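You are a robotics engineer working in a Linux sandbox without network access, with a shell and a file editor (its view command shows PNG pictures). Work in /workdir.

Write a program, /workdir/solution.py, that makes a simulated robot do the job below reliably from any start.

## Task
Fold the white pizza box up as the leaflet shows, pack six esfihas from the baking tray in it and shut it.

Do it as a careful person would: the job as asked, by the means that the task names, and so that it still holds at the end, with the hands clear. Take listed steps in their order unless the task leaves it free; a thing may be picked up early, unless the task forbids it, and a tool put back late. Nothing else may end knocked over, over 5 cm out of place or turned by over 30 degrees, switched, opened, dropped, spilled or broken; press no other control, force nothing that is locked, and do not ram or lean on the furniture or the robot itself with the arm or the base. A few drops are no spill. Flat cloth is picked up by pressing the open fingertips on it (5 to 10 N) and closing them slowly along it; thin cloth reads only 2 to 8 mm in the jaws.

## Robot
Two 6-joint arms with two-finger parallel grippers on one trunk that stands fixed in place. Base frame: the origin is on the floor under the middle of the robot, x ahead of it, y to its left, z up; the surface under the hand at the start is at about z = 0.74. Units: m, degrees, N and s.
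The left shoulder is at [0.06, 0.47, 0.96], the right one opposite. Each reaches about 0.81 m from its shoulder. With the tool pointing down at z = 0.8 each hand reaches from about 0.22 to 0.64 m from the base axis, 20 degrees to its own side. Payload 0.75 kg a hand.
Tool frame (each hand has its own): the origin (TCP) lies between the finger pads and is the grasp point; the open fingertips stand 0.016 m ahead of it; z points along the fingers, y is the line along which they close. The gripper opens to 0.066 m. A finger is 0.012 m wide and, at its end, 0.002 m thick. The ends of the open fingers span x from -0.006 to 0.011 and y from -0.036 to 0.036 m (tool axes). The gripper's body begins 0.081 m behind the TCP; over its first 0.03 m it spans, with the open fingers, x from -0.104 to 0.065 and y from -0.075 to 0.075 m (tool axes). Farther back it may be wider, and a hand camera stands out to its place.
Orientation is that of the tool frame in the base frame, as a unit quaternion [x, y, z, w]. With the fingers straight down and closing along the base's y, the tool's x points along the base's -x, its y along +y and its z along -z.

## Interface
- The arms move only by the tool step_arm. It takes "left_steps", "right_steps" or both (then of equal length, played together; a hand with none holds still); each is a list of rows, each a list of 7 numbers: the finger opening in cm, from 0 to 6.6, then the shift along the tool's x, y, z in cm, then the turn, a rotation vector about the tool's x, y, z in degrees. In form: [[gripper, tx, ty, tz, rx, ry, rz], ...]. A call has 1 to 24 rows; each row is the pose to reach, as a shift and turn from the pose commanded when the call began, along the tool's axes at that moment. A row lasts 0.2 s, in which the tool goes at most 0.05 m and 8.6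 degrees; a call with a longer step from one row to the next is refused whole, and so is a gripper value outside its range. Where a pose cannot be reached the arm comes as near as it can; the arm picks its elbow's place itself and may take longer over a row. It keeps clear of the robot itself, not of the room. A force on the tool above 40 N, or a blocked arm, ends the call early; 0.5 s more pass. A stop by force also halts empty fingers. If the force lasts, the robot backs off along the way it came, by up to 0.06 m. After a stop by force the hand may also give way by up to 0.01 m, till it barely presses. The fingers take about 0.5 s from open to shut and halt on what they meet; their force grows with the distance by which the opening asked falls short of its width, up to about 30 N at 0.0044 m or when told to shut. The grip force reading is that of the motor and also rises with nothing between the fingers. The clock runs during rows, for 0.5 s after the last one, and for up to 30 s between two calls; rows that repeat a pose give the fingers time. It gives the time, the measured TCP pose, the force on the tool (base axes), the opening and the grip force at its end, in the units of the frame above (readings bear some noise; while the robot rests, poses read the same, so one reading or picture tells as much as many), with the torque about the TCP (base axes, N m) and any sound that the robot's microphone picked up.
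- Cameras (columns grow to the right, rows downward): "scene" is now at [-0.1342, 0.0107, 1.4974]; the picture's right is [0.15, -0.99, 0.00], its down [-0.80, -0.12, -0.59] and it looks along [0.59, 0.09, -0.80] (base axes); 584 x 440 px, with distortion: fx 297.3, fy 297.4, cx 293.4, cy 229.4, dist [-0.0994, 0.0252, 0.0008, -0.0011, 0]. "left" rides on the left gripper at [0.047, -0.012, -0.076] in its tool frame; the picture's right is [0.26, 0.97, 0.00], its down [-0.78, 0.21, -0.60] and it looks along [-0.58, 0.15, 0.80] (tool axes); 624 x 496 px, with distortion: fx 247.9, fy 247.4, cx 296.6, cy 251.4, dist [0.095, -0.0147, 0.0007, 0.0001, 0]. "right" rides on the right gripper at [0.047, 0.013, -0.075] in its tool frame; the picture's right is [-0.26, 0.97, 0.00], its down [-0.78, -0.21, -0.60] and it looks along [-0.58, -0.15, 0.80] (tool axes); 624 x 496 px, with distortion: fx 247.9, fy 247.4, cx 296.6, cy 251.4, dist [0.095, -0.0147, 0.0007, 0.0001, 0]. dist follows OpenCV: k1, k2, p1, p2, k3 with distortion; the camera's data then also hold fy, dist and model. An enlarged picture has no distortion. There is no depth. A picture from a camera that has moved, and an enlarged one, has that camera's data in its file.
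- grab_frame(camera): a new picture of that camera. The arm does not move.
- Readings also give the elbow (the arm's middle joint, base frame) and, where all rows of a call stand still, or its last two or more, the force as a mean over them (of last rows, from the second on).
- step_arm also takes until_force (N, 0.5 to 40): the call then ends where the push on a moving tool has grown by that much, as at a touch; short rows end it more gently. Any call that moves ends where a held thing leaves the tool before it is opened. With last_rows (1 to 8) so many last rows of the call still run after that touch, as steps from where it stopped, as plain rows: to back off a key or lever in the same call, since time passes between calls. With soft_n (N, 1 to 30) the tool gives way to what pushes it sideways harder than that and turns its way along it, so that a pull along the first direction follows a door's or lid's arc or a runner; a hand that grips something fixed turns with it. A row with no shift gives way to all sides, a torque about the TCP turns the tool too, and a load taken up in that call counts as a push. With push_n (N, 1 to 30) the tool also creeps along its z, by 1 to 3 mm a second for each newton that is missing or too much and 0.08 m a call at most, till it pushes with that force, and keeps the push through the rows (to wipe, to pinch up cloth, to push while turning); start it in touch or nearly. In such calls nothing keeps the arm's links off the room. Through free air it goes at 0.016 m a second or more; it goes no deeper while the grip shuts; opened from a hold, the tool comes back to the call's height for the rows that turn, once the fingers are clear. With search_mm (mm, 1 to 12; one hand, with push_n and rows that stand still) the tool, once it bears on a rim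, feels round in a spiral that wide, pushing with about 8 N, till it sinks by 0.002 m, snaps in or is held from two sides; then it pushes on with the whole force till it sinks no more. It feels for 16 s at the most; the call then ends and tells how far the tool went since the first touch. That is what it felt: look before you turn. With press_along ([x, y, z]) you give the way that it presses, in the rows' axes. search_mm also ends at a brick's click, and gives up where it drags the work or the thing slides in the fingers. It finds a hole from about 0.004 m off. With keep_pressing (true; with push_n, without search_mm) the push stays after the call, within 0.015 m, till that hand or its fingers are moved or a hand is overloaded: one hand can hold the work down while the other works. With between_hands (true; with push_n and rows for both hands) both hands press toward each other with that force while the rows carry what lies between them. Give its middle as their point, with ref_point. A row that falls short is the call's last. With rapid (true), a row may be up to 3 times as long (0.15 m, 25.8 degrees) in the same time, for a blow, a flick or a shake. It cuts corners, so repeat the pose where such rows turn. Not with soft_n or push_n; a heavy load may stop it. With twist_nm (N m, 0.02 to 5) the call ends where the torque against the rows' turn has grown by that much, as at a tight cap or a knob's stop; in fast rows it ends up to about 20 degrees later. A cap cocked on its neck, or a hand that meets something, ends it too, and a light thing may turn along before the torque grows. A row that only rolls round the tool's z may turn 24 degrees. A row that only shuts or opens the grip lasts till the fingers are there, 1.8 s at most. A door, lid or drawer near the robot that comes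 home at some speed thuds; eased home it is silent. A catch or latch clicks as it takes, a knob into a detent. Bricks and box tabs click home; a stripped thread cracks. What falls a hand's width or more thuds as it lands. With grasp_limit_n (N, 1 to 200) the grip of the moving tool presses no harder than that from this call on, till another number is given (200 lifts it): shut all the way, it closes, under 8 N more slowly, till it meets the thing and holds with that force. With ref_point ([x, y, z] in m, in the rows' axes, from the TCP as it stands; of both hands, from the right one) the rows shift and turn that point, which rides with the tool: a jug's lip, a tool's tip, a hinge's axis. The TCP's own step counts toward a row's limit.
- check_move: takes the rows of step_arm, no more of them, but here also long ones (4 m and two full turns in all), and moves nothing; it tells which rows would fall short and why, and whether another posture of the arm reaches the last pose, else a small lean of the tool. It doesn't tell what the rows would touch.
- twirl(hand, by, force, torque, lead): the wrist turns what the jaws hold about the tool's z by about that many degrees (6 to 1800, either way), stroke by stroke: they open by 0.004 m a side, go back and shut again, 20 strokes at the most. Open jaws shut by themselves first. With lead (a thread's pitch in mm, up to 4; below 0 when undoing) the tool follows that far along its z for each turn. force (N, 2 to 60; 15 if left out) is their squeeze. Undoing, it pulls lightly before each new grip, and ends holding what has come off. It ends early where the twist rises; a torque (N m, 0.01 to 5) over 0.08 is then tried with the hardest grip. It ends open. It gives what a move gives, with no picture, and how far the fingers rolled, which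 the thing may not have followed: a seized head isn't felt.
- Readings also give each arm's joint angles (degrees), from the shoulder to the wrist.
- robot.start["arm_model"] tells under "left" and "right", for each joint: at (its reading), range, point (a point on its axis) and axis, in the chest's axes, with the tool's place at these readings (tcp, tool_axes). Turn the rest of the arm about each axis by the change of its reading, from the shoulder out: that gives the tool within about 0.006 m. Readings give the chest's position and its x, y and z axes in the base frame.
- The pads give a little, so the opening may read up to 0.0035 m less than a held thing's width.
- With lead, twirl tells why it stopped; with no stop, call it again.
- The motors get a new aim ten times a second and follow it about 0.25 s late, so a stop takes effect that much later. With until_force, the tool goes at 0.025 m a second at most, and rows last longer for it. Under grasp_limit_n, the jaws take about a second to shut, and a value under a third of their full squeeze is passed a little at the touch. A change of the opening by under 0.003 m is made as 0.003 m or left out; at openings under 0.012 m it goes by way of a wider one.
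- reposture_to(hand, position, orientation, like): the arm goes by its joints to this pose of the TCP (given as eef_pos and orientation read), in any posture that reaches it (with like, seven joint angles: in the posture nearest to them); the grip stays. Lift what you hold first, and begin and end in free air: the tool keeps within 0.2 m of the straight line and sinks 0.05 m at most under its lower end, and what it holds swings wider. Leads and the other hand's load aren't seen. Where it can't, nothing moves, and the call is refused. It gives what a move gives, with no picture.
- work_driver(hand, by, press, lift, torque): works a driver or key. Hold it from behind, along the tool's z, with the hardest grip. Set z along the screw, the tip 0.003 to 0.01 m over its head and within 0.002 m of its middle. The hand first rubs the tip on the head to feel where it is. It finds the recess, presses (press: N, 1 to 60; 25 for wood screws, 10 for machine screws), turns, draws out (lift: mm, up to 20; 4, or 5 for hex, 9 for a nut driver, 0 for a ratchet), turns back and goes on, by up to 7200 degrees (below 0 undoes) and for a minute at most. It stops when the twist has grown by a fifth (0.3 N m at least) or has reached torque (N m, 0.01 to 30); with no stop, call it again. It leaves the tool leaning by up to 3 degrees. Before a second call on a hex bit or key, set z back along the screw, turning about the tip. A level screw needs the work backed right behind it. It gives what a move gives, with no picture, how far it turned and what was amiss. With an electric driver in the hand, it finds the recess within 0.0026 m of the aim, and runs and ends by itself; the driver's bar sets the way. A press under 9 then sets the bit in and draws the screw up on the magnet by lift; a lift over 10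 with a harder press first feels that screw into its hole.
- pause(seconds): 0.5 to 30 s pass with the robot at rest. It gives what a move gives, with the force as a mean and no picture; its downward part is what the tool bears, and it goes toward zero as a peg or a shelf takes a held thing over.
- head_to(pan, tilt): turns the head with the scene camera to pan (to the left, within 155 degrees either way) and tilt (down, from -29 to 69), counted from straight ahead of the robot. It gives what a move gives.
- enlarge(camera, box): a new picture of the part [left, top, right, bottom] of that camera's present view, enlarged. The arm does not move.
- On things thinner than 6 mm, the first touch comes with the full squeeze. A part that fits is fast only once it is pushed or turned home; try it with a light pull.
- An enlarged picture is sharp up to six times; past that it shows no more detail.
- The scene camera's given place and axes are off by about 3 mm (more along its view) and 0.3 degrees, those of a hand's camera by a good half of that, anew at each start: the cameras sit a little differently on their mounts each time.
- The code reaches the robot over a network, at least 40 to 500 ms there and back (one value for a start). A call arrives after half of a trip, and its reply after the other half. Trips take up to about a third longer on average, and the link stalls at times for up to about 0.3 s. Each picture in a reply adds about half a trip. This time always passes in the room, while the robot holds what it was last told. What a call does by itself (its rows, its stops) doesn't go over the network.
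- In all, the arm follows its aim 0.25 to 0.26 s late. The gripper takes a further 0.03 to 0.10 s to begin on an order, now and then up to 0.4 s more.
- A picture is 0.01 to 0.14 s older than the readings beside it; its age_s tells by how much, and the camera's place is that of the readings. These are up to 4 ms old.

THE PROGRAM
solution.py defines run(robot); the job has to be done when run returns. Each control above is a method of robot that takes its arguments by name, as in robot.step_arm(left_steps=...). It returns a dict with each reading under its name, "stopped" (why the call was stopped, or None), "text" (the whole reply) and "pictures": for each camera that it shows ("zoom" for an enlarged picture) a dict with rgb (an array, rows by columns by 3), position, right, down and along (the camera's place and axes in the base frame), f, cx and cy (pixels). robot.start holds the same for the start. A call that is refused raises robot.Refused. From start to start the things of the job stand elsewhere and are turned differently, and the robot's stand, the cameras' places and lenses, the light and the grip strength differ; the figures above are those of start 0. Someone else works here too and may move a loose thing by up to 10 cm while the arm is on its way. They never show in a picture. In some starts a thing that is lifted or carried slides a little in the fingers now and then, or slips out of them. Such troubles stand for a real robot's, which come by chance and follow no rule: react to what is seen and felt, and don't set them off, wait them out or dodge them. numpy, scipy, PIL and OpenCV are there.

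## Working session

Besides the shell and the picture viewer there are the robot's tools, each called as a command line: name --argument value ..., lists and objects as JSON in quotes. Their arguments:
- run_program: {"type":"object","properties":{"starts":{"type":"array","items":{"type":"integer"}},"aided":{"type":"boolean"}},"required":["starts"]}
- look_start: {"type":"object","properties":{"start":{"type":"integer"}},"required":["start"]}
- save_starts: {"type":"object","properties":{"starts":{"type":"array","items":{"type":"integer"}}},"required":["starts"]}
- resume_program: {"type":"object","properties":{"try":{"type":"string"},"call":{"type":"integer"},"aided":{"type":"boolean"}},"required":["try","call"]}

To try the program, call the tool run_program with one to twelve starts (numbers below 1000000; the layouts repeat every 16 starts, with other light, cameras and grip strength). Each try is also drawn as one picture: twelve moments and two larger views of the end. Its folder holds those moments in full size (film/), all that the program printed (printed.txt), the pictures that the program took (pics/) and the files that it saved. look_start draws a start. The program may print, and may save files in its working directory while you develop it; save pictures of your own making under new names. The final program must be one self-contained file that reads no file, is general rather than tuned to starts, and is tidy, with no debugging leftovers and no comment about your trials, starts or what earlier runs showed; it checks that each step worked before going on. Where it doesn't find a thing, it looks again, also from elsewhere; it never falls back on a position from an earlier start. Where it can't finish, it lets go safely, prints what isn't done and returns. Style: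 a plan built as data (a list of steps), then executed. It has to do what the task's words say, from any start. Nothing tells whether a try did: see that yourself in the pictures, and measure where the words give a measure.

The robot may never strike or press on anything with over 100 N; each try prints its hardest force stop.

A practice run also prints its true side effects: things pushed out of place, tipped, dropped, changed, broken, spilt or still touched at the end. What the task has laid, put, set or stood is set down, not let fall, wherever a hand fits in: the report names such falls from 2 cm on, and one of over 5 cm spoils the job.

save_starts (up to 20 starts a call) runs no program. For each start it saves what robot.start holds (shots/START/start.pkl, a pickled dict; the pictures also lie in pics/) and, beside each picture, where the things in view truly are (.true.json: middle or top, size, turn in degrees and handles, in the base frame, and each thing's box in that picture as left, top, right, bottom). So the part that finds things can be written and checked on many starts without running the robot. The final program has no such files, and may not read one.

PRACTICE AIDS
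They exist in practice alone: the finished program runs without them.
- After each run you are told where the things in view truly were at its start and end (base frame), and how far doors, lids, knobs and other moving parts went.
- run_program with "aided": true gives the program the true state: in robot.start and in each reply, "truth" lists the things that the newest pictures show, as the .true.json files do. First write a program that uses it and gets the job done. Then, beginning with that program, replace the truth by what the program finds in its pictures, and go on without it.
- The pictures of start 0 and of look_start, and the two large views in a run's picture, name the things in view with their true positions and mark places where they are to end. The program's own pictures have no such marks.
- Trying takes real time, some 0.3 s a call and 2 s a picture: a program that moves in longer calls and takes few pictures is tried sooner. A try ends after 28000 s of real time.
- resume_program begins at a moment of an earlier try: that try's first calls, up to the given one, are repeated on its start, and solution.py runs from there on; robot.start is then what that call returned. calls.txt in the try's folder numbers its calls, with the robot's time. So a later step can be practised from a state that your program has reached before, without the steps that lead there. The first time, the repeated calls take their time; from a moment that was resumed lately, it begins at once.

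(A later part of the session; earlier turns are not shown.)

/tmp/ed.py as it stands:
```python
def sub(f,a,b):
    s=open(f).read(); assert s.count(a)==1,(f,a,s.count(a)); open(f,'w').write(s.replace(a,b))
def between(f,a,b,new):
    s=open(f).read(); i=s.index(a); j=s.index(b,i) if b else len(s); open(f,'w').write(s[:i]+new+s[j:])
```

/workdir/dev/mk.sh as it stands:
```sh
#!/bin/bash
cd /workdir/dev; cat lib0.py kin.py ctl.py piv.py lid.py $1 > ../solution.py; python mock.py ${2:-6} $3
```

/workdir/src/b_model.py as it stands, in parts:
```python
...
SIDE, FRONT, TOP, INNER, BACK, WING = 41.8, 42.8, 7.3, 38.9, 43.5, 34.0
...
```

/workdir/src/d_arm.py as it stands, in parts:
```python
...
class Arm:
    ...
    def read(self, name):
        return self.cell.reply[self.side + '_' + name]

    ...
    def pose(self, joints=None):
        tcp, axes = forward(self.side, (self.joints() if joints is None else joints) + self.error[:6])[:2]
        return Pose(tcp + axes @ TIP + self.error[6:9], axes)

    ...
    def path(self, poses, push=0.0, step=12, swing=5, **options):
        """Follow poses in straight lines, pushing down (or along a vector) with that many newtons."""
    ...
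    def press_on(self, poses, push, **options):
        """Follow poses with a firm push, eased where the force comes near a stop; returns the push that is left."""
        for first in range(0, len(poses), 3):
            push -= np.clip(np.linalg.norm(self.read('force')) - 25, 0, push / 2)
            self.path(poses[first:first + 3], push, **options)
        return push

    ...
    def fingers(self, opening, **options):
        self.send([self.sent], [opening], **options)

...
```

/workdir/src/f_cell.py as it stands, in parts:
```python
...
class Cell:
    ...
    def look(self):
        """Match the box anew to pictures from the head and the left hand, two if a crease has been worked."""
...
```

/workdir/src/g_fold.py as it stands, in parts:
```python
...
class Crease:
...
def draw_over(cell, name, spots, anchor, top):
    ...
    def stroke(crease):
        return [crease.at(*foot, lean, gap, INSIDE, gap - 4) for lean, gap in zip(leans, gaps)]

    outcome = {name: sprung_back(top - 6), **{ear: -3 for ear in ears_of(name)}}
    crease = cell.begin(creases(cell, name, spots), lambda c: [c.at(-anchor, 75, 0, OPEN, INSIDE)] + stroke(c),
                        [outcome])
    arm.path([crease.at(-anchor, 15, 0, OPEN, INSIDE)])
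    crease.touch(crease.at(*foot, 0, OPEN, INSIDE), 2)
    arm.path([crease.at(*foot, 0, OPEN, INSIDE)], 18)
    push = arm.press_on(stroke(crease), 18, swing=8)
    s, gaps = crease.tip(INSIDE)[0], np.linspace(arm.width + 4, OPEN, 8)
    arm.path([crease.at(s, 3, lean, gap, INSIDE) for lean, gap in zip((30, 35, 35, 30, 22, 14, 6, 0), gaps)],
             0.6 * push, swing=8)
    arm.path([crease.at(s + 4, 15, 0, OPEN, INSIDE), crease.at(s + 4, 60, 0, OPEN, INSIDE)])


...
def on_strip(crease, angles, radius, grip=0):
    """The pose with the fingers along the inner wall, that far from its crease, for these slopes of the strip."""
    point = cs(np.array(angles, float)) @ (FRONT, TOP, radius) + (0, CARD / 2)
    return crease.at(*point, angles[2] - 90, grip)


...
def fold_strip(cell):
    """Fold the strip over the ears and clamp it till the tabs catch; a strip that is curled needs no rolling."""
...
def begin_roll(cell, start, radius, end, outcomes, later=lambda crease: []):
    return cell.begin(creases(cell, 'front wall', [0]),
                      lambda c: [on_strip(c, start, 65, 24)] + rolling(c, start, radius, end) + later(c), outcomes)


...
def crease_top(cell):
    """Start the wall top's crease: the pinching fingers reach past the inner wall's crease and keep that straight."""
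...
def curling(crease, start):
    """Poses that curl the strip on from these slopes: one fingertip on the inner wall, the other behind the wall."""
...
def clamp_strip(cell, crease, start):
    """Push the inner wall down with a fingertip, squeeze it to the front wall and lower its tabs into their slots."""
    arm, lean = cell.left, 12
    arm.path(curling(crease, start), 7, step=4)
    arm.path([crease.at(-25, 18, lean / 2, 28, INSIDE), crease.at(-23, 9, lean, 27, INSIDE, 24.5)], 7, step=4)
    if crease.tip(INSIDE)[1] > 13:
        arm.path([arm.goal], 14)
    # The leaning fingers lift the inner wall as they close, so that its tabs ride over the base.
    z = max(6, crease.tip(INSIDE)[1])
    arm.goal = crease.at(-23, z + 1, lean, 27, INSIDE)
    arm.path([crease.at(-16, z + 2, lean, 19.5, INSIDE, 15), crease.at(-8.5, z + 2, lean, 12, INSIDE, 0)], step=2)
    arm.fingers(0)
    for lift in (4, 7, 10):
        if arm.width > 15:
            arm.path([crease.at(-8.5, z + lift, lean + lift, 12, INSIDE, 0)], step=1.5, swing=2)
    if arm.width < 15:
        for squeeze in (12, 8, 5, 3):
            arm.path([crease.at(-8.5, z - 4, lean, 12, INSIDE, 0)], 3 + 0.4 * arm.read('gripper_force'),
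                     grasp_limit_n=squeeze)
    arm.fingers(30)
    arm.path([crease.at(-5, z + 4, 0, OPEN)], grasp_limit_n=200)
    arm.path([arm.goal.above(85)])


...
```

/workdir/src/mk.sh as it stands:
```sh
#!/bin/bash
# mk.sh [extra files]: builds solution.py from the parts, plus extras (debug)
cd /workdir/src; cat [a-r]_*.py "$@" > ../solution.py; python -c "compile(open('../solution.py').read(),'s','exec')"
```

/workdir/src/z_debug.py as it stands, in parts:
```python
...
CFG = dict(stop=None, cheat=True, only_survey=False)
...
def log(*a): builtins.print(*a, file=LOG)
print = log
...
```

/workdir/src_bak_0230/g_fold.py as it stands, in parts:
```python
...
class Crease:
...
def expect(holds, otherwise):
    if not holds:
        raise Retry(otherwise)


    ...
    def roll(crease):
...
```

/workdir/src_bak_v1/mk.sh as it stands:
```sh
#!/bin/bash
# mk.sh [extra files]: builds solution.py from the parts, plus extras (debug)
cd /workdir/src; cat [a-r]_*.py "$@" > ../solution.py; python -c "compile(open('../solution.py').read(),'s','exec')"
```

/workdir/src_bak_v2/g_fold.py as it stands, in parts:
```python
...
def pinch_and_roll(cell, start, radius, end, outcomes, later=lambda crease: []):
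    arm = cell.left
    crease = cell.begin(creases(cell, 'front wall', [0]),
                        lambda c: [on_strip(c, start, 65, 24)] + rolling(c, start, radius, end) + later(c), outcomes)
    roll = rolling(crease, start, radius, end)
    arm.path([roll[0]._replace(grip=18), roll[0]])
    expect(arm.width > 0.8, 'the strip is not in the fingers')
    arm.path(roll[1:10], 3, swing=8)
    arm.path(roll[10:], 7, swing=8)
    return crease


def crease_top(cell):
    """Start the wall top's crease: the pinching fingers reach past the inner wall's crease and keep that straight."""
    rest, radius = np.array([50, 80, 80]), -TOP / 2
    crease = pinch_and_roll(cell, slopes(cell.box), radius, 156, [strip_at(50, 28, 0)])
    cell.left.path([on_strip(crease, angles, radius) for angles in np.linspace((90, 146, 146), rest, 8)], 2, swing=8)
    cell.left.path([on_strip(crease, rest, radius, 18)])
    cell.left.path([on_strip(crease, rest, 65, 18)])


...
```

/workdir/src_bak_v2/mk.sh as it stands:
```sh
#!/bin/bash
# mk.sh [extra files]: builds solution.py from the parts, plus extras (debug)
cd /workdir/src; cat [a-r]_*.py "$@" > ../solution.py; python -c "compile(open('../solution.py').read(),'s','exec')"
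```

```bash
cd /workdir/runs; grep -h "HELD" 128_start*/log.txt | sed 's/.* \([a-z_]* [lr]\) @.*HELD/\1/' | awk '{k=$1" "$2; t=$3; if(t>m[k])m[k]=t; n[k]++; if(t>25)b[k]++} END{for(k in n) print k,n[k],"max tilt",m[k],"n>25",b[k]}'; grep -h " FIT" 128_start*/log.txt | head; grep -h "trying again" 128_start*/log.txt 123_start*/log.txt| cut -c1-70 | sort | uniq -c | sort -rn; cat ../src/i_pack.py
```

```text
settle l 56 max tilt 3 n>25 
come_down l 40 max tilt 3 n>25 
pack_esfiha r 50 max tilt 4 n>25 
settle r 96 max tilt 4 n>25 
come_down r 70 max tilt 4 n>25 
pack_esfiha l 31 max tilt 3 n>25 
 FIT right [ 5.1  2.7  1.7  1.   2.8 11. ]
 FIT right [2.9 4.2 5.2 2.9]
 FIT right [3.1 4.1 5.6 2.8 1.8]
 FIT right [2.6 3.9 6.4 2.7 1.5 2.7]
     12 trying again: stopped in row 4 (left hand): the force on the tool pass
      4 trying again: the esfiha has moved
      1 trying again: the flap does not go in
      1 trying again: the box cannot be moved
      1 trying again: stopped in row 10 (left hand): the force on the tool pas
# ---------------------------------------------------------------- packing and shutting

SLOTS = np.array([(32, 63), (-44, 63), (44, 3), (-32, 3), (32, -57), (-44, -57)], float)  # from the lid's end
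STEEPEST = 28  # the tilt beyond which the hand's camera would meet a wall
LID_OUTCOMES = [{'back wall': 87, 'lid': 93, 'flap': 86}, {'back wall': 49, 'lid': 42}, {'back wall': 49, 'lid': 20},
                {'back wall': 28, 'lid': 0}]
CARRYING = {'right': PLANAR, 'left': BENT}

Carry = namedtuple('Carry', 'arm source target tilt')


def outside_by(box, points):
    """How far points lie outside the box's walls."""
    return (abs(box.to_box(points)[..., :2]) - (SIDE_U, EAR_V)).max(-1)


def round_esfiha(arm, point, tilt, height, grip=None):
    """The pose with the pads over an esfiha at this point, and the fingertips that high above the table."""
    box, point = arm.cell.box, np.r_[point[:2], TABLE + height + 4 * cs(tilt)[1]]
    azimuth = arm.azimuth(point)
    if arm.side == 'left':
        # In the box there is room for the fingers only beside the rows.
        azimuth += (box.place[2] - 85 - azimuth) * np.interp(outside_by(box, point), (0, 60), (1, 0))
    axes = about(2, azimuth) @ about(1, 180 - tilt)
    return Pose(point + 8 * axes[:, 2] * [1, 1, 0], axes, grip)


def carrying(arm, source, target, tilt):
    """Poses between two points, low over the tray and the base and higher over the walls."""
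    points = np.linspace(source, target, int(np.linalg.norm(target - source) / 20) + 2)
    heights = np.interp(abs(outside_by(arm.cell.box, points)), (40, 80), (68, 36))
    return [round_esfiha(arm, point, tilt, height) for point, height in zip(points, heights)]


def plan_carry(arm, source, target):
    """The carry between these points with the least tilt of the hand, if the arm reaches both."""
    by_the_ears = any(outside_by(arm.cell.box, p) < 0 and arm.cell.box.to_box(p)[1] > 40 for p in (source, target))
    steepest = 20 if by_the_ears and arm.side == 'left' else STEEPEST
    for tilt in range(4, steepest + 1, 4):
        poses = ([round_esfiha(arm, source, tilt, height) for height in (75, 0)] + carrying(arm, source, target, tilt)
                 + [round_esfiha(arm, target, tilt, 0)])
        if arm.margin(*stack(poses), CARRYING[arm.side]) > (0 if tilt == steepest else 4):
            return Carry(arm, source, target, tilt)


def astride_front(cell, tilt, shift=(0, 0, 0)):
    """The right hand astride the front wall, leaning outward by this tilt.

    The lower fingertip abuts the wall's face, and the upper finger reaches a little way over its inner corner.
    """
    box, corner, depth = cell.box, np.array([0, -97.7, 45.8]), 6
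    along = about(2, cell.right.azimuth(box.to_world(corner)) - box.place[2]) @ about(1, 180 - tilt)[:, 2]
    _, sin, cos = unit(along * [0, 1, -1])
    across, gap = np.array([0, cos, sin]), (TOP + CARD + depth * sin) / cos
    point = corner + depth * np.array([0, sin, -cos]) - across * gap / 2 + shift
    return Pose(box.to_world(point), box.axes @ frame(along, across), gap)


def behind_lid(box, back, lid, distance=None, off=3):
    """The pose with both fingertips on the lid's outside, or that far off it, for these angles of its creases.

    Toward the end they slide away from the hinge and so drag the back wall upright: else the wings land on the ears.
    """
    along, (cos, sin) = cs(back + lid), cs(np.interp(back + lid, (90, 180), (50, 41)))
    distance = distance or np.interp(back + lid, (90, 122, 158, 166), (185, 55, 92, 101))
    v, z = (WALL_V, CARD / 2) + BACK * cs(back) + distance * along + off * along[::-1] * [1, -1]
    return Pose(box.to_world((0, v, max(z, 8))), box.axes @ frame((0, -sin, -cos), np.array([1.0, 0, 0])), 50)


def lid_sweep(box):
    """Poses that lift a lying lid by its end, and then those that bring it down till its flap is over the front wall.

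    One that stands ajar needs no lifting; it is pushed close to its crease, so that the back wall rises first.
    """
    back, lid = min(87, box['back wall'] - 3), min(52, box['lid'])
    if back + lid > 75:
        return ([behind_lid(box, back, lid, 10, 50).above(100)],
                [behind_lid(box, back, lid, 10, off) for off in (50, 14)]
                + [behind_lid(box, angle, lid, 10) for angle in steps(back, 90, 11)]
                + [behind_lid(box, 90, *stage) for stage in ((56, 10), (65, 30), (68, 55), (68, 92))])
    return ([behind_lid(box, back, lid, distance, 14).above(z) for distance, z in ((235, 100), (235, 0), (192, 0))]
            + [behind_lid(box, a, lid, off=np.interp(a, (10, 36), (12, 3))) for a in steps(back, 90, 11)]
            + [behind_lid(box, 90, angle) for angle in steps(lid, 45, 9)],
            [behind_lid(box, 90, angle) for angle in (53, 61, 68)])


def shutting(box):
    return sum(lid_sweep(box), []) + [behind_lid(box, 90, 90)]


def station_room(cell, places, slots):
    """The room at these places for shutting the box, and for the right hand to reach these slots."""
    poses = ([astride_front(cell, 38).above(60), astride_front(cell, 56), astride_front(cell, 38)]
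             + [round_esfiha(cell.right, cell.box.to_world((*slot, 0)), STEEPEST, 0) for slot in slots])
    skew = abs(bearing(places[:, :2] - SHOULDER['right'][:2]) - 90 - places[:, 2])
    return np.min([cell.margins(cell.right, poses, PLANAR, places), cell.room.for_box(cell.box, places, rises=True),
                   cell.room_for([shutting(cell.box)], places), (30 - skew) / 2], 0)


def require_station(cell):
    """Have the box where it can be shut, and where the right hand reaches as many slots as the tray allows."""
    places = cell.free_places()
    first = next((k for k in (0, 2, 4, 5) if station_room(cell, places, SLOTS[k:]).max() > 3), len(SLOTS))
    cell.require(lambda places: station_room(cell, places, SLOTS[first:]))


def measure_right(cell):
    require_station(cell)
    cell.left.park()
    cell.measure(cell.right, 6)
    cell.right.measured = True


def slot_of(esfiha):
    """The number of the slot in which an esfiha lies, clear of the others; -1 if there is none."""
    distances = np.linalg.norm(SLOTS - esfiha, axis=1)
    return distances.argmin() if distances.min() < 16 and np.sort(distances)[1] > 50 else -1


def holds(count):
    """A test for that many esfihas in their slots; all six may also lie elsewhere, apart and off the walls."""
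    def test(cell):
        spread = (len(cell.packed) == BATCH and abs(np.array(cell.packed) - (0, 4)).max() < 70
                  and not cKDTree(cell.packed).query_pairs(46))
        return spread or sum(slot_of(esfiha) >= 0 for esfiha in cell.packed) >= count
    return test


def carries(cell):
    """The carries that would help, best first.

    The slots are filled from the lid's end. For one beyond its reach, the right hand passes an
    esfiha to the left by way of a nearer slot or of a free spot on the tray.
    """
    def world(point):
        return cell.box.to_world((*point, 14))

    def can(arm, point):
        return plan_carry(arm, point, point)

    for number, slot in enumerate(SLOTS):
        blocking = [e for e in cell.packed if np.linalg.norm(e - slot) <= 50]
        astray = [e for e in blocking or cell.packed if slot_of(e) < 0]
        if len(blocking) > len(astray) or len(blocking) > 1:
            continue
        passed = [e for e in cell.packed if slot_of(e) > number and not can(cell.right, world(slot))]
        sources = list(map(world, astray + passed)) + sorted(cell.outside, key=lambda e: -e[1])
        for arm, source in product((cell.right, cell.left), sources[:1] if blocking else sources):
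            yield plan_carry(arm, source, world(slot))
    for spot, source in product(cell.vacated, cell.outside):
        if can(cell.left, spot) and min(np.linalg.norm(e - spot) for e in cell.outside) > 65:
            yield plan_carry(cell.right, source, spot)


def come_down(arm, pose, depth):
    """Lower the fingers, or what they hold, lightly on the surface under this pose."""
    arm.path([pose.above(25)])
    arm.settle()
    arm.path([pose.above(10)], step=5)
    expect(arm.pose().point[2] < pose.point[2] + 15, 'something is in the way')
    arm.path([pose.above(-depth)], step=4)


def pick_up(arm, source, tilt):
    """Close the fingers gently round an esfiha; returns where it lies and how high the fingertips are."""
    arm.go(round_esfiha(arm, source, tilt, 75, OPEN), CARRYING[arm.side])
    arm.path([round_esfiha(arm, source, tilt, 36)])
    seen = [e for e in find_esfihas(arm.view(), source, 70) if np.linalg.norm(e - source) < 25]
    expect(seen, 'the esfiha has moved')
    pose = round_esfiha(arm, seen[0], tilt, 4)
    come_down(arm, pose, 3)
    arm.path([pose.above(arm.pose().point[2] - pose.point[2])])
    arm.fingers(0, grasp_limit_n=3.5)
    expect(42 < arm.width < 58, 'the esfiha is not in the fingers')
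    return seen[0], 4 + arm.pose().point[2] - pose.point[2]


def set_down(arm, point, tilt, height):
    come_down(arm, round_esfiha(arm, point, tilt, height), 3)
    arm.fingers(arm.width + 9)
    arm.path([arm.goal.above(70)])


def pack_esfiha(cell):
    """Carry one esfiha and set it down; if something is amiss on the way, put it back."""
    carry = next(filter(None, carries(cell)), None)
    if not carry:
        require_station(cell)
    expect(carry, 'no esfiha is seen within reach')
    arm, source, target, tilt = carry
    source, height = pick_up(arm, source, tilt)
    slot, boxed = cell.box.to_box(target), outside_by(cell.box, target) < 0
    try:
        arm.path(carrying(arm, source, target, tilt), step=25)
        expect(arm.width > 35, 'the esfiha has slipped out')
        expect(not boxed or cell.confirm(arm), 'the box has moved')
        set_down(arm, cell.box.to_world(slot) if boxed else target, tilt, height)
    except Retry:
        if arm.width > 35:
            arm.path([pose.above(20) for pose in carrying(arm, arm.pose().point, source, tilt)], step=25)
            set_down(arm, source, tilt, height)
        raise
    if cell.room.at(cell.room.tray, source) < -20:
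        cell.vacated.append(source)


def lift_lid(cell, poses):
    """Lift the lid while the back of the lower right finger lies on the front wall and keeps the box from tipping."""
    right = cell.right
    right.path([astride_front(cell, 56, (0, 22, 42))])
    right.path([astride_front(cell, 56, (0, 22, 23))], 2 * cell.box.axes[:, 1] - 10 * UP, step=5)
    cell.left.path(poses, step=15)
    right.path([astride_front(cell, 56, (0, 20, 38))])


def hold_front(cell):
    """Set the right hand astride the front wall; pushing the box a little puts the wall right at the lower finger."""
    right, inward = cell.right, cell.box.axes[:, 1]
    right.path([astride_front(cell, 56, (0, -18, z)) for z in (38, 11)])
    right.settle()
    right.path([astride_front(cell, 56, (0, 7, 11))], step=3)
    miss = right.pose().point - astride_front(cell, 56).point
    cell.box.place[:2] += inward[:2] * (miss @ inward)
    right.path([astride_front(cell, 56, (0, 2, -2))], 3, step=3)
    miss = cell.box.to_box(right.pose().point) - cell.box.to_box(astride_front(cell, 56).point)
    right.bear(4)
    return miss


def lower_lid(cell, back, angles, push):
    """Bring the lid down through these angles, as far as it goes without force."""
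    for angle in angles:
        cell.left.path([behind_lid(cell.box, back, angle)], push, step=6)
        if np.linalg.norm(cell.left.read('force')) > 25:
            break


def guide_flap(cell, miss, poses):
    """Swing the lid over, bend its flap in with the back of the upper right finger, and let it slide down that."""
    left, right, inward = cell.left, cell.right, cell.box.axes[:, 1]

    def pivot(*tilts):
        poses = [astride_front(cell, tilt, miss) for tilt in tilts]
        right.path([pose._replace(grip=pose.grip - 3) for pose in poses], 3, swing=3, grasp_limit_n=5)

    left.path(poses, step=15)
    lower_lid(cell, 90, (71, 73), 0)
    pivot(48, 40)
    lower_lid(cell, 90, (71.5,), 0)
    pivot(32, 24)
    lower_lid(cell, 90, (74, 77), -2 * (inward + UP))
    pivot(30, 35)
    lower_lid(cell, 90, (80, 83, 85), -2 * (inward + UP))
    expect(left.pose().point[2] < TABLE + 65, 'the flap does not go in')


def shut_lid(cell):
    """The left hand swings the lid shut; the right holds the box and guides the flap."""
    left, right = cell.left, cell.right
    cell.require(lambda places: station_room(cell, places, []))
    left.go(shutting(cell.box)[0], cell.choose([cell.box], shutting)[1])
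    right.go(astride_front(cell, 38).above(60)._replace(grip=OPEN), PLANAR)
    expect(cell.confirm(right, 15), 'the box has moved')
    box, inward, cell.outcomes = cell.box, cell.box.axes[:, 1], LID_OUTCOMES
    lifting = lid_sweep(box)[0][1:]
    if lifting:
        lift_lid(cell, lifting)
    miss = hold_front(cell)
    try:
        guide_flap(cell, miss, lid_sweep(box)[1])
        last = [([behind_lid(box, 90, 90)], 7), ([behind_lid(box, 90, 90).above(100)], 0)]
    except Retry as reason:
        print('trying again:', reason)
        left.move(left.goal.point + 15 * UP + 10 * inward)
        last = [([behind_lid(box, *angles, 92, 8) for angles in ((83, 60), (65, 52), (40, 40))], 0)]
    right.path([Pose(right.pose().point + 14 * UP - 14 * inward, right.goal.axes, right.width + 8)], step=4)
    right.move(right.goal.point + 25 * UP - 110 * inward, step=30)
    for poses, push in last:
        left.path(poses, push)


def press_lid(cell):
    """Press home a lid whose flap is only just in."""
    def poses(box):
        return [behind_lid(box, 86, 78).above(40), behind_lid(box, 86, 94)]

    cell.left.go(poses(cell.box)[0], cell.choose([cell.box], poses)[1])
    expect(cell.confirm(cell.left, 15), 'the box has moved')
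    cell.outcomes = LID_OUTCOMES
    lower_lid(cell, 86, (84, 88, 91, 94), 7)
    cell.left.path([cell.left.goal.above(100)])
```

```bash
cd /workdir; cp src_bak_v2/g_fold.py src/g_fold.py; diff -r src_bak_v1 src | grep -v cfg | head -70; grep -h HELD runs/128_start97/log.txt | cut -c1-150 | head -40; cat runs/127_start97/printed.txt | cut -c1-250
```

```text
1c1,13
< CFG['cheat']=False
---
> def _res(cell):
>     global DEPTHS
>     import json
>     q = open('/workdir/src/queue.txt').read().split('\n')
>     open('/workdir/src/queue.txt', 'w').write('\n'.join(q[1:]))
>     DEPTHS = json.loads(q[0]); log('DEPTHS', DEPTHS)
>     cell.look()
>     crease_top(cell)
>     cell.look()
>     fold_strip(cell)
>     cell.look()
>     CFG['keep_view'] = False
> CFG.update(cheat=False, resume=_res)
diff -r src_bak_v1/d_arm.py src/d_arm.py
330c330
<         """Fit the arm's errors to aligned pictures and to its joints on touching the card; returns the worst miss."""
---
>         """Fit the arm's errors to aligned pictures and to its joints on touching the card; returns their misses."""
342c342
<         return np.linalg.norm(misses(self.error), axis=1).max()
---
>         return np.linalg.norm(misses(self.error), axis=1)
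diff -r src_bak_v1/f_cell.py src/f_cell.py
83c83
<         for index in range(count + 3):
---
>         for index in range(count + 4):
91c91,94
<                 expect(arm.fit(views) < 8, 'the box has moved')
---
>                 misses = arm.fit(views)
>                 if misses.max() > 8:
>                     del views[misses.argmax()]
>                     arm.fit(views)
94c97
<         raise Retry('the box is not seen')
---
>         raise Retry('the pictures of the box do not agree')
diff -r src_bak_v1/g_fold.py src/g_fold.py
171c171
<                 for rise, slack in ((depth + 30, 18), (depth + 8, 18), (0, 12), (0, 0))]
---
>                 for rise, slack in ((depth + 30, 18), (depth + 8, 18), (5, 12), (2, 0))]
diff -r src_bak_v1/i_pack.py src/i_pack.py
31c31
<     heights = np.interp(abs(outside_by(arm.cell.box, points)), (50, 80), (60, 36))
---
>     heights = np.interp(abs(outside_by(arm.cell.box, points)), (40, 80), (68, 36))
diff -r src_bak_v1/queue.txt src/queue.txt
1d0
< lean=8,z=14,rise=2
\ No newline at end of file
diff -r src_bak_v1/z_debug.py src/z_debug.py
16c16
<     TRUE['fresh'] = set(); es = []
---
>     TRUE['fresh'] = set(); es = []; TRUE['held'] = None
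21c21
<         elif n == 'esfiha': es.append(np.array(t['centre']) * 1000 + OFF * [1, 1, 0])
---
>         elif n == 'esfiha': es.append(np.array(t['centre']) * 1000 + OFF * [1, 1, 0]); TRUE['held'] = (t.get('tilt'), round(t['foot_top_z'][0] * 1000 - TABLE)) if t['centre'][2] > 0.762 else TRUE.get('held')
37c37
<                 if who != 'swing_to' or ex or ch: log('   %d %s %s @ %s e %s F %s g %.1f %.0fN %s box %s %s %s' % (s.n, who, h[0], fmt(b.to_box(p)), fmt((p - arm.goal.point) @ b.axes), fmt(r[h + '_force']), arm.width, r[h + '_gripper_force'], ch, fmt(b.place), TRUE['tilt'] or '', str(ex)[:130] if ex else ''))
---
>                 if who != 'swing_to' or ex or ch: log('   %d %s %s @ %s e %s F %s g %.1f %.0fN %s box %s %s %s' % (s.n, who, h[0], fmt(b.to_box(p)), fmt((p - arm.goal.point) @ b.axes), fmt(r[h + '_force']), arm.width, r[h + '_gripper_force'], ch, fmt(b.place), TRUE['tilt'] or '', ('HELD %s %s ' % TRUE['held'] if TRUE['held'] else '') + (str(ex)[:130] if ex else '')))
95a96,100
> @wrap(Arm, 'fit')
   773 pack_esfiha l @ 32 56 58 e -1 -9 -10 F 5 -3 -4 g 49.7 4N  box 339 236 -5  HELD 0 55 
   774 pack_esfiha l @ 33 66 67 e -0 2 -1 F 6 -3 -4 g 49.7 4N  box 339 236 -5  HELD 0 65 
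   777 come_down l @ 31 62 33 e -1 -0 -1 F 1 0 3 g 49.7 4N  box 339 236 -5  HELD 0 30 
   778 settle l @ 32 62 33 e -1 -1 -1 F -4 4 2 g 49.7 4N  box 339 236 -5  HELD 0 30 
   779 settle l @ 32 62 33 e -1 -0 -1 F 0 -1 -5 g 49.7 4N  box 339 236 -5  HELD 1 30 
   780 settle l @ 33 63 34 e 0 1 1 F 5 -4 -3 g 49.7 4N  box 339 236 -5  HELD 0 32 
   781 come_down l @ 27 65 17 e -5 3 -2 F -5 2 3 g 49.7 4N  box 339 236 -5  HELD 1 13 
   807 pack_esfiha l @ -31 27 43 e 14 -36 -26 F 5 -3 -4 g 50.0 3N  box 339 236 -5  HELD 0 40 
   808 pack_esfiha l @ -45 63 68 e -1 -0 -0 F 4 -3 -3 g 50.0 4N  box 339 236 -5  HELD 0 66 
   811 come_down l @ -46 61 34 e -2 -1 -1 F 0 0 2 g 50.0 4N  box 339 236 -5  HELD 0 31 
   812 settle l @ -45 62 33 e -1 -1 -1 F 4 -2 -3 g 50.0 4N  box 339 236 -5  HELD 0 31 
   813 settle l @ -44 64 34 e 0 1 0 F -0 0 -5 g 50.0 4N  box 339 236 -5  HELD 1 31 
   814 settle l @ -44 61 33 e 0 -1 -1 F -3 2 1 g 50.0 3N  box 339 236 -5  HELD 0 30 
   815 come_down l @ -45 63 18 e -1 -0 -1 F 0 -0 3 g 50.0 3N  box 339 236 -5  HELD 0 15 
   856 pack_esfiha l @ 45 2 56 e 1 1 1 F 6 -4 -3 g 50.0 4N  box 339 237 -5  HELD 0 52 
   859 come_down l @ 43 3 34 e -1 1 -0 F 2 -0 1 g 50.0 5N  box 339 237 -5  HELD 0 30 
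   860 come_down l @ 43 2 19 e -1 -0 -0 F 1 -0 3 g 50.0 4N  box 339 237 -5  HELD 0 15 
   886 pack_esfiha l @ 8 -63 67 e 41 -64 21 F 4 -4 -4 g 49.0 3N  box 339 236 -5  HELD 3 60 
   887 pack_esfiha l @ -34 2 46 e -1 1 -0 F 4 -3 -4 g 49.0 4N  box 339 236 -5  HELD 3 39 
   890 come_down l @ -31 4 36 e -0 1 -0 F -4 1 3 g 49.0 3N  box 339 236 -5  HELD 3 29 
   891 settle l @ -29 3 36 e 1 1 -0 F 4 -1 -4 g 49.0 4N  box 339 236 -5  HELD 3 29 
   892 settle l @ -33 3 35 e -2 0 -1 F 3 -1 -6 g 49.0 3N  box 339 236 -5  HELD 3 28 
   893 settle l @ -31 3 36 e -0 0 -0 F -5 1 2 g 49.0 3N  box 339 236 -5  HELD 3 29 
   894 come_down l @ -30 4 22 e 1 1 1 F -3 1 4 g 49.0 3N  box 339 236 -5  HELD 3 14 
   917 pack_esfiha l @ 31 -53 64 e 2 4 -1 F 5 -5 -4 g 49.0 3N  box 339 236 -5  HELD 0 59 
   920 come_down l @ 31 -62 35 e -1 -2 -0 F -4 3 3 g 49.0 3N  box 339 236 -5  HELD 0 30 
   921 settle l @ 32 -61 35 e 0 -1 -1 F -0 -0 -6 g 49.0 4N  box 339 236 -5  HELD 0 30 
   922 settle l @ 32 -59 36 e -0 1 0 F 5 -3 -4 g 49.0 3N  box 339 236 -5  HELD 0 31 
   923 come_down l @ 30 -61 20 e -2 -1 -0 F -1 1 3 g 49.0 4N  box 339 236 -5  HELD 0 16 
   946 pack_esfiha r @ -2 -209 35 e -2 0 -1 F -5 -10 1 g 50.0 4N  box 339 236 -5  HELD 0 35 
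   947 come_down r @ 1 -209 29 e 1 1 -1 F -0 -0 2 g 50.0 4N  box 339 236 -5  HELD 0 29 
   948 settle r @ 1 -210 28 e 0 -1 -1 F 7 11 -4 g 50.0 4N  box 339 236 -5  HELD 0 28 
   949 settle r @ -1 -209 30 e -1 0 0 F 6 10 -3 g 50.0 4N  box 339 236 -5  HELD 0 30 
   950 settle r @ -0 -210 30 e -0 -0 1 F -3 -4 1 g 50.0 4N  box 339 236 -5  HELD 0 30 
   951 come_down r @ 1 -210 16 e 1 -1 1 F 2 2 3 g 50.0 4N  box 339 236 -5  HELD 0 16 
   978 pack_esfiha l @ -46 -55 64 e -2 0 0 F 4 -5 -3 g 49.3 4N  box 339 236 -5  HELD 0 60 
   981 come_down l @ -46 -56 34 e -0 1 0 F 0 -0 3 g 49.3 3N  box 339 236 -5  HELD 0 31 
   982 settle l @ -46 -56 33 e -1 0 -1 F -4 5 2 g 49.3 3N  box 339 236 -5  HELD 0 29 
   983 settle l @ -44 -58 34 e 2 -2 0 F 2 -2 -5 g 49.3 3N  box 339 236 -5  HELD 0 31 
   984 settle l @ -45 -54 33 e 0 2 -0 F 3 -5 -4 g 49.3 3N  box 339 236 -5  HELD 0 30 
trying again: the box has moved
trying again: the box has moved
trying again: the box has moved
trying again: the box has moved
trying again: the esfiha has moved
trying again: the esfiha has slipped out
trying again: no esfiha is seen within reach
trying again: no esfiha is seen within reach
trying again: no esfiha is seen within reach
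trying again: no esfiha is seen within reach
trying again: no esfiha is seen within reach
trying again: no esfiha is seen within reach
trying again: no esfiha is seen within reach
not done: pack six esfihas; shut the lid
```

```bash
cd /workdir/runs; for s in 100 205 206 219; do echo == $s; grep -B4 -A1 "passed its limit" 128_start$s/log.txt | grep -v "^trying" | cut -c1-170 | head -7; done; echo; grep -h -A9 "STEP draw_over" 128_start204/log.txt | cut -c1-150 | head -34
```

```text
== 100
   128 pry l @ 113 -33 3 e 0 1 2 F 5 -3 15 g 65.2 0N  box 307 253 -1  
   129 fingers l @ 111 -33 3 e -1 1 2 F 5 -1 16 g 62.6 8N  box 307 253 -1  
   130 pry l @ 109 -32 10 e -2 2 1 F 8 -4 15 g 60.1 9N fs=33 box 306 253 -1  
   131 pry l @ 105 -32 16 e -3 2 1 F 2 -2 18 g 56.9 3N fs=51 box 306 253 -1  
   132 pry l @ 109 -32 20 e -2 2 0 F -0 0 -0 g 50.0 0N fs=30 box 299 254 -2  ['stopped in row 4 (left hand): the force on the tool passed its limit at 42 N (the readings 
   133 fingers l @ 112 -32 21 e 2 -0 2 F 0 0 4 g 58.0 0N  box 298 254 -2  
--
== 205
   143 touch l @ 88 0 4 e -1 0 5 F -6 5 13 g 66.0 0N  box 411 159 16  
   144 draw_over l @ 89 0 4 e -1 0 1 F -7 4 24 g 66.0 0N  box 411 159 16  
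   145 draw_over l @ 81 -0 9 e -1 0 0 F 6 -4 13 g 53.7 0N fs=86 box 414 160 16  
   146 draw_over l @ 76 0 15 e -2 1 -0 F 6 -4 13 g 49.0 0N fs=104 box 414 160 16  
   147 draw_over l @ 72 0 18 e 1 0 -1 F -0 0 1 g 41.3 1N fbe=2 fs=118 box 413 159 16  ['stopped in row 4 (left hand): the force on the tool passed its limit at 40 N (the 
   148 fingers l @ 81 1 22 e 4 0 4 F 0 1 4 g 53.0 0N fbe=8 fs=97 box 409 158 16  
== 206
   184 touch l @ 88 -45 4 e -1 2 5 F -9 5 17 g 65.9 0N  box 386 326 -3  
   185 draw_over l @ 88 -45 4 e -1 1 1 F -5 4 27 g 65.9 0N  box 386 326 -3  
   186 draw_over l @ 81 -45 9 e -1 2 1 F 8 -3 10 g 54.6 0N fs=87 box 389 326 -3  
   187 draw_over l @ 76 -44 16 e -3 2 0 F 3 -3 11 g 49.6 0N fs=105 box 388 326 -3  
   188 draw_over l @ 72 -44 16 e 1 2 -3 F -1 0 3 g 41.4 0N ffe=-0 fs=119 box 387 326 -3  ['stopped in row 4 (left hand): the force on the tool passed its limit at 40 N (t
   189 fingers l @ 78 -43 19 e 3 -0 3 F 1 -0 5 g 53.5 1N ffe=5 fs=101 box 385 325 -3  
== 219
   170 settle l @ 127 69 37 e 1 -0 -1 F -7 -1 2 g 37.4 0N  box 298 557 -30  
   171 settle l @ 127 69 38 e 0 0 0 F 8 -0 -3 g 37.4 0N  box 298 557 -30  
   172 slide_in l @ 115 69 6 e -0 0 -0 F 1 -0 3 g 19.2 0N  box 298 557 -30  
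   173 bite_side l @ 104 69 11 e -0 -1 -4 F 7 0 -4 g 3.5 6N fs=63 box 297 558 -31  
   174 bite_side l @ 96 69 6 e -2 -2 -1 F 1 -0 0 g 2.1 23N ffe=2 fs=123 fbe=1 box 295 559 -31  ['stopped in row 10 (left hand): the force on the tool passed its limit at 
   175 fingers l @ 102 69 11 e 3 1 4 F -0 -1 5 g 17.8 0N ffe=10 fs=100 fbe=9 box 293 561 -31  
--

STEP draw_over far side call 146 real 244
 hover fs 102 0 +1 +1 150 pic 39 t 255 place 373 153 23 d 1.2 -1.3 -0.3  
   151 draw_over l @ 91 -2 15 e 1 0 -0 F 0 1 2 g 65.5 0N  box 372 155 23  
   152 touch l @ 89 -3 11 e -1 -1 0 F -6 5 2 g 65.5 0N  box 372 155 23  
   153 settle l @ 91 -2 11 e 1 -0 -0 F 1 -0 3 g 65.5 0N  box 372 155 23  
   154 touch l @ 89 -1 5 e -1 1 6 F -6 6 14 g 66.0 1N  box 372 155 23  
   155 draw_over l @ 89 -1 4 e -1 1 0 F -7 5 25 g 66.0 0N  box 372 155 23  
   156 draw_over l @ 81 2 9 e -0 2 0 F 7 -5 11 g 52.6 0N fs=89 box 375 156 22  
   157 draw_over l @ 77 2 16 e 0 2 0 F 5 -3 12 g 47.5 0N fs=106 box 375 156 22  
   158 draw_over l @ 72 0 17 e 2 1 -1 F -1 3 24 g 37.0 0N fbe=1 fs=125 box 374 156 22  
--
STEP draw_over far side call 207 real 351
 hover fs 102 0 +1 +1 211 pic 53 t 354 place 435 177 -10 d 0.2 -1.9 -0.1  
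   212 draw_over l @ 88 -2 12 e -2 -0 -3 F -7 5 2 g 65.8 0N  box 435 179 -10  
   213 touch l @ 91 -1 11 e 1 1 -0 F -10 5 3 g 65.8 0N  box 435 179 -10  
   214 settle l @ 91 -2 10 e 1 -0 -1 F -10 8 2 g 65.8 0N  box 435 179 -10  
   215 settle l @ 89 -1 11 e -1 2 -0 F 10 -7 -4 g 65.8 0N  box 435 179 -10  
   216 settle l @ 89 -2 12 e -1 0 1 F 6 -4 -4 g 65.8 0N  box 435 179 -10  
   217 touch l @ 89 -3 5 e -1 -1 6 F -10 7 12 g 66.0 1N  box 435 179 -10  
   218 draw_over l @ 88 -2 4 e -1 -1 0 F 0 -0 21 g 65.0 0N  box 436 178 -10  
   219 draw_over l @ 79 -3 9 e -5 1 -0 F 9 -7 11 g 49.9 0N fs=92 box 435 181 -10  
--
STEP draw_over near side call 317 real 526
 hover ns -102 45 +1 +1 321 pic 78 t 530 place 449 185 -10 d 0.5 1.9 -0.0  
   322 draw_over l @ -89 47 15 e -0 0 0 F 1 -1 3 g 66.0 0N  box 448 183 -10  
   323 touch l @ -91 46 11 e -1 -1 -0 F -2 2 3 g 66.0 0N  box 448 183 -10  
   324 settle l @ -90 46 11 e -0 -1 -0 F -2 0 0 g 66.0 0N  box 448 183 -10  
   325 settle l @ -89 47 11 e 1 0 0 F 4 -5 -4 g 66.0 0N  box 448 183 -10  
   326 touch l @ -91 47 5 e -1 0 6 F -7 4 19 g 65.0 0N  box 448 183 -10  
   327 draw_over l @ -91 47 4 e -2 0 1 F -7 4 23 g 65.5 0N  box 448 183 -10  
   328 draw_over l @ -83 48 10 e -3 0 1 F -10 6 27 g 50.9 0N ns=86 box 445 184 -9  
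   329 draw_over l @ -78 48 16 e -2 -0 0 F -12 6 24 g 46.3 0N ns=104 box 445 184 -9  
--
STEP draw_over far wing call 679 real 1273
```

```bash
cd /workdir/runs; grep -l "slipped out" */log.txt */printed.txt 2>/dev/null; echo; grep -c "PICK" */log.txt | awk -F: '{s+=$2} END{print "picks",s}'; for d in 127_start*; do echo "$d: $(sort $d/printed.txt | cut -c1-60 | uniq -c | tr '\n' ';')"; done; echo; python3 - <<'E'
import glob,re
for d in sorted(glob.glob('/workdir/runs/128_start*')):
    out=[];last=None
    for l in open(d+'/log.txt'):
        if l.startswith(' PICK'): out.append([])
        m=re.search(r'(pack_esfiha|come_down) [lr] @ (\S+) (\S+) (\S+) .*HELD (\S+) (\S+)',l)
        if m and out: out[-1].append(int(m.group(4))-int(m.group(6)))
    print(d[-8:],[ (o[0],o[-1]) for o in out if o])
E
ls 127_start97 127_start97/film
```

```text
127_start97/printed.txt

picks 339
127_start100:       1 the box is packed and shut;      2 trying again: stopped in row 8 (left hand): the force on the;
127_start101:       1 the box is packed and shut;      1 trying again: something is in the way;      1 trying again: stopped in row 1 (left hand): the force on the;
127_start102:       1 the box is packed and shut;
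127_start103:       1 the box is packed and shut;      1 trying again: the box has moved;
127_start104:       1 the box is packed and shut;      1 trying again: stopped in row 4 (left hand): the force on the;
127_start105:       1 the box is packed and shut;
127_start106:       1 the box is packed and shut;      1 trying again: stopped in row 4 (left hand): the force on the;
127_start107:       1 the box is packed and shut;
127_start96:       1 the box is packed and shut;      1 trying again: stopped in row 4 (left hand): the force on the;      1 trying again: stopped in row 5 (left hand): the force on the;
127_start97:       1 not done: pack six esfihas; shut the lid;      7 trying again: no esfiha is seen within reach;      4 trying again: the box has moved;      1 trying again: the esfiha has moved;      1 trying again: the esfiha has slipped out;
127_start98:       1 the box is packed and shut;      1 trying again: stopped in row 4 (left hand): the force on the;
127_start99:       1 the box is packed and shut;      1 trying again: the esfiha has moved;

start100 [(2, 2), (5, 5), (5, 5), (4, 4), (1, 1), (4, 3), (4, 3)]
start204 [(4, 5), (4, 3), (5, 6), (4, 5), (9, 9), (3, 2), (3, 2)]
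start205 [(4, 4), (7, 6), (3, 3), (7, 6), (5, 5), (4, 5), (3, 3)]
start206 [(4, 4), (3, 4), (5, 5), (8, 8), (2, 2), (6, 5), (6, 6)]
start207 [(6, 6), (5, 5), (4, 5), (3, 3), (3, 4), (3, 3)]
start211 [(6, 6), (4, 5), (4, 5), (3, 4), (5, 5), (3, 3)]
start213 [(5, 5), (3, 3), (5, 5), (2, 2), (5, 5), (7, 7), (4, 3), (4, 3)]
start215 [(2, 2), (3, 4), (5, 4), (3, 5), (0, 0), (2, 2), (0, 0)]
start217 [(4, 4), (3, 3), (2, 1), (2, 2), (0, 0), (0, 0)]
start218 [(7, 7), (3, 3), (7, 7), (3, 2), (9, 8), (6, 6), (5, 5), (4, 5)]
start219 []
_start97 [(3, 4), (3, 3), (4, 4), (7, 8), (5, 4), (0, 0), (4, 3)]
127_start97:
calls.txt
film
film.png
pics
printed.txt
solution.py

127_start97/film:
00_0s.png
01_80s.png
02_178s.png
03_440s.png
04_761s.png
05_1045s.png
06_1431s.png
07_1714s.png
08_1935s.png
09_2026s.png
10_2077s.png
11_2116s.png
```

```bash
cd /workdir/src; cat > /tmp/e2.py <<'E'
exec(open('/tmp/ed.py').read())
f='g_fold.py'
sub(f,"lambda c: [on_strip(c, start, 65, 24)] + rolling","lambda c: [on_strip(c, start, 65, 36)] + rolling")
sub(f,"arm.path([roll[0]._replace(grip=18), roll[0]])","arm.path([roll[0]._replace(grip=26)])\n    arm.fingers(0)")
sub(f,"rest, radius = np.array([50, 80, 80]), -TOP / 2","rest, radius = np.array([50, 80, 80]), 0.8 - TOP")
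sub(f,"    arm.path(curling(crease, start), 7, step=4)\n","    arm.path(curling(crease, start), 7, step=4)\n    expect(arm.pose().point[2] < arm.goal.point[2] + 9, 'the inner wall does not go down')\n")
sub(f,"push = arm.press_on(stroke(crease), 18, swing=8)","push = arm.press_on(stroke(crease), 18, step=2, swing=8)")
E
python3 /tmp/e2.py; diff ../src_bak_v2/g_fold.py g_fold.py; cat > cfg.py <<'E'
def _res(cell):
    cell.look()
    crease_top(cell)
    cell.look()
    fold_strip(cell)
    cell.look()
CFG.update(cheat=False, resume=_res)
E
./mk.sh z_debug.py
```

```text
208c208
<     push = arm.press_on(stroke(crease), 18, swing=8)
---
>     push = arm.press_on(stroke(crease), 18, step=2, swing=8)
369c369
<                         lambda c: [on_strip(c, start, 65, 24)] + rolling(c, start, radius, end) + later(c), outcomes)
---
>                         lambda c: [on_strip(c, start, 65, 36)] + rolling(c, start, radius, end) + later(c), outcomes)
371c371,372
<     arm.path([roll[0]._replace(grip=18), roll[0]])
---
>     arm.path([roll[0]._replace(grip=26)])
>     arm.fingers(0)
380c381
<     rest, radius = np.array([50, 80, 80]), -TOP / 2
---
>     rest, radius = np.array([50, 80, 80]), 0.8 - TOP
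420a422
>     expect(arm.pose().point[2] < arm.goal.point[2] + 9, 'the inner wall does not go down')
```

resume_program --try "128_start219" --call 604 --aided true

```text
start 219: the program ran to its end; ended at 1063 s after 58 calls; force stops 0; side effects: none; picture: runs/134_start219/film.png
truly, at the start (base frame, m): white pizza box middle [0.372, 0.282, 0.741], turned 9.0 degrees; esfiha middle [0.408, -0.184, 0.753], turned 60.0 degrees; white pizza box inside top [0.372, 0.283, 0.743], turned 9.0 degrees; esfiha middle [0.379, -0.022, 0.753], turned -100.0 degrees; esfiha middle [0.327, -0.198, 0.753], turned 10.0 degrees; esfiha middle [0.313, -0.118, 0.753], turned 110.0 degrees; esfiha middle [0.299, -0.037, 0.753], turned -150.0 degrees; esfiha middle [0.394, -0.103, 0.753], turned 160.0 degrees; baking tray middle [0.353, -0.11, 0.744], turned 10.0 degrees; white pizza box front wall middle [0.392, 0.155, 0.741], turned to -0.0 degrees (shut 90.0, open 0.0); white pizza box wall top middle [0.396, 0.13, 0.741], turned to 0.0 degrees (shut 90.0, open 0.0); white pizza box inner wall middle [0.4, 0.106, 0.741], turned to 0.0 degrees (shut 90.0, open 0.0); white pizza box left front ear middle [0.271, 0.134, 0.741], turned to 0.0 degrees (shut 90.0, open 0.0); white pizza box right front ear middle [0.514, 0.172, 0.741], turned to 0.0 degrees (shut 90.0, open 0.0); white pizza box left side middle [0.251, 0.263, 0.741], turned to 0.0 degrees (shut 90.0, open 0.0); white pizza box right side middle [0.494, 0.301, 0.741], turned to 0.0 degrees (shut 90.0, open 0.0)
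truly, at the end (base frame, m): white pizza box middle [0.4, 0.537, 0.741], turned 2.0 degrees; esfiha middle [0.408, -0.184, 0.753], turned 60.0 degrees; white pizza box inside top [0.4, 0.539, 0.743], turned 2.0 degrees; esfiha middle [0.379, -0.022, 0.753], turned -100.0 degrees; esfiha middle [0.327, -0.198, 0.753], turned 10.0 degrees; esfiha middle [0.313, -0.118, 0.753], turned 110.0 degrees; esfiha middle [0.299, -0.037, 0.753], turned -150.0 degrees; esfiha middle [0.394, -0.103, 0.753], turned 160.0 degrees; white pizza box wall top middle [0.403, 0.434, 0.785], turned to 79.5 degrees (shut 90.0, open 0.0); white pizza box inner wall middle [0.403, 0.437, 0.765], turned to 99.3 degrees (shut 90.0, open 0.0); white pizza box front wall middle [0.404, 0.43, 0.763], turned to 89.4 degrees (shut 90.0, open 0.0); white pizza box right side middle [0.502, 0.541, 0.763], turned to 89.2 degrees (shut 90.0, open 0.0); white pizza box left side middle [0.298, 0.534, 0.763], turned to 89.2 degrees (shut 90.0, open 0.0); white pizza box right back ear middle [0.474, 0.645, 0.763], turned to 84.8 degrees (shut 90.0, open 0.0); white pizza box left back ear middle [0.318, 0.641, 0.763], turned to 81.1 degrees (shut 90.0, open 0.0); white pizza box back wall middle [0.395, 0.665, 0.742], turned to 0.0 degrees (shut 90.0, open 0.0)
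truly, parts that move: white pizza box front wall turns from 90 (shut) to 0 (open) degrees: -0 at the start, -0 to 93.7 on the way, 89.4 at the end; white pizza box wall top turns from 90 (shut) to 0 (open) degrees: 0 at the start, 0 to 97.5 on the way, 79.5 at the end; white pizza box inner wall turns from 90 (shut) to 0 (open) degrees: 0 at the start, 0 to 109.8 on the way, 99.3 at the end; white pizza box left front ear turns from 90 (shut) to 0 (open) degrees: 0 at the start, 0 to 111.1 on the way, 89.5 at the end; white pizza box right front ear turns from 90 (shut) to 0 (open) degrees: 0 at the start, 0 to 111.1 on the way, 89.5 at the end; white pizza box left side turns from 90 (shut) to 0 (open) degrees: 0 at the start, 0 to 90.1 on the way, 89.2 at the end; white pizza box right side turns from 90 (shut) to 0 (open) degrees: 0 at the start, 0 to 90.1 on the way, 89.2 at the end; white pizza box right back ear turns from 90 (shut) to 0 (open) degrees: 85 at the start, 84.8 to 85 on the way, 84.8 at the end
done calls 56 real 126 iw=99 wt=80 fw=89 ffe=90 nfe=90 fs=89 ns=89 fbe=85 nbe=81
```

```bash
cd /workdir/runs; grep -E "LOOK|pinch_and|fingers|crease_top|Retry" 134_start219/log.txt | cut -c1-170 | head -24
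```

```text
 LOOK 6 pic 3 t 973 place 395 517 3 d -3.3 1.3 0.3  
   11 pinch_and_roll l @ -2 -136 32 e -1 0 1 F 1 -1 3 g 25.9 0N  box 399 516 2  
   12 fingers l @ -2 -135 31 e -1 1 -0 F 2 -3 4 g 2.4 23N wt=14 fw=44 box 399 516 2  
   13 pinch_and_roll l @ -1 -103 44 e -0 1 -1 F -0 1 2 g 2.8 22N wt=22 fw=93 ffe=100 nfe=100 box 399 518 2  
   14 pinch_and_roll l @ -1 -101 45 e 1 4 1 F -8 -0 18 g 3.2 23N iw=9 wt=57 ffe=111 nfe=111 fs=78 ns=78 box 400 518 2  
   15 crease_top l @ -0 -136 35 e -1 -1 -0 F -6 2 3 g 2.4 23N wt=31 fw=46 ffe=76 nfe=76 box 397 519 2  
   16 crease_top l @ 0 -136 35 e -1 -1 -0 F -6 2 1 g 18.5 0N wt=27 box 397 519 2  
   17 crease_top l @ 1 -148 104 e -0 -0 -2 F -0 0 -4 g 18.5 0N  box 397 519 2  
   18 fingers l @ 1 -150 105 e -0 -2 -0 F 0 -1 -4 g 66.1 0N  box 397 519 2  
 LOOK 24 pic 8 t 1001 place 394 521 3 d -3.0 2.3 0.4 fw=45 wt=31 iw=4 BAD iw 4/9 wt 31/27
   29 pinch_and_roll l @ -1 -140 57 e -1 -1 0 F 1 -1 3 g 25.9 0N  box 397 519 2  
   30 fingers l @ -1 -141 56 e -1 -0 -1 F 2 -2 3 g 2.1 23N  box 396 520 2  
   31 pinch_and_roll l @ -2 -107 62 e -2 0 -1 F -6 -1 3 g 2.1 23N iw=16 wt=41 fw=69 ffe=84 nfe=84 fs=77 box 396 526 2  
   32 pinch_and_roll l @ -1 -88 54 e -1 -0 -0 F -9 -3 16 g 2.1 23N iw=21 wt=58 fw=83 ffe=96 nfe=96 box 396 526 2  
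   43 fingers l @ 2 -104 11 e 2 1 1 F -2 1 4 g 11.9 23N  box 396 522 2  
   48 fingers l @ 2 -112 8 e 3 -4 3 F -4 -0 14 g 29.0 0N  box 397 524 2  
 LOOK 56 pic 13 t 1055 place 393 541 2 d -2.9 2.3 0.1 fw=87 wt=75 iw=104 ns=90 nfe=89 fs=90 ffe=89 BAD iw 104/99 wt 75/80
```

```bash
cd /workdir/src; echo "CFG['cheat']=False" > cfg.py; ./mk.sh z_debug.py; cp -r /workdir/src /workdir/src_bak_v3
```

```text
(no output)
```

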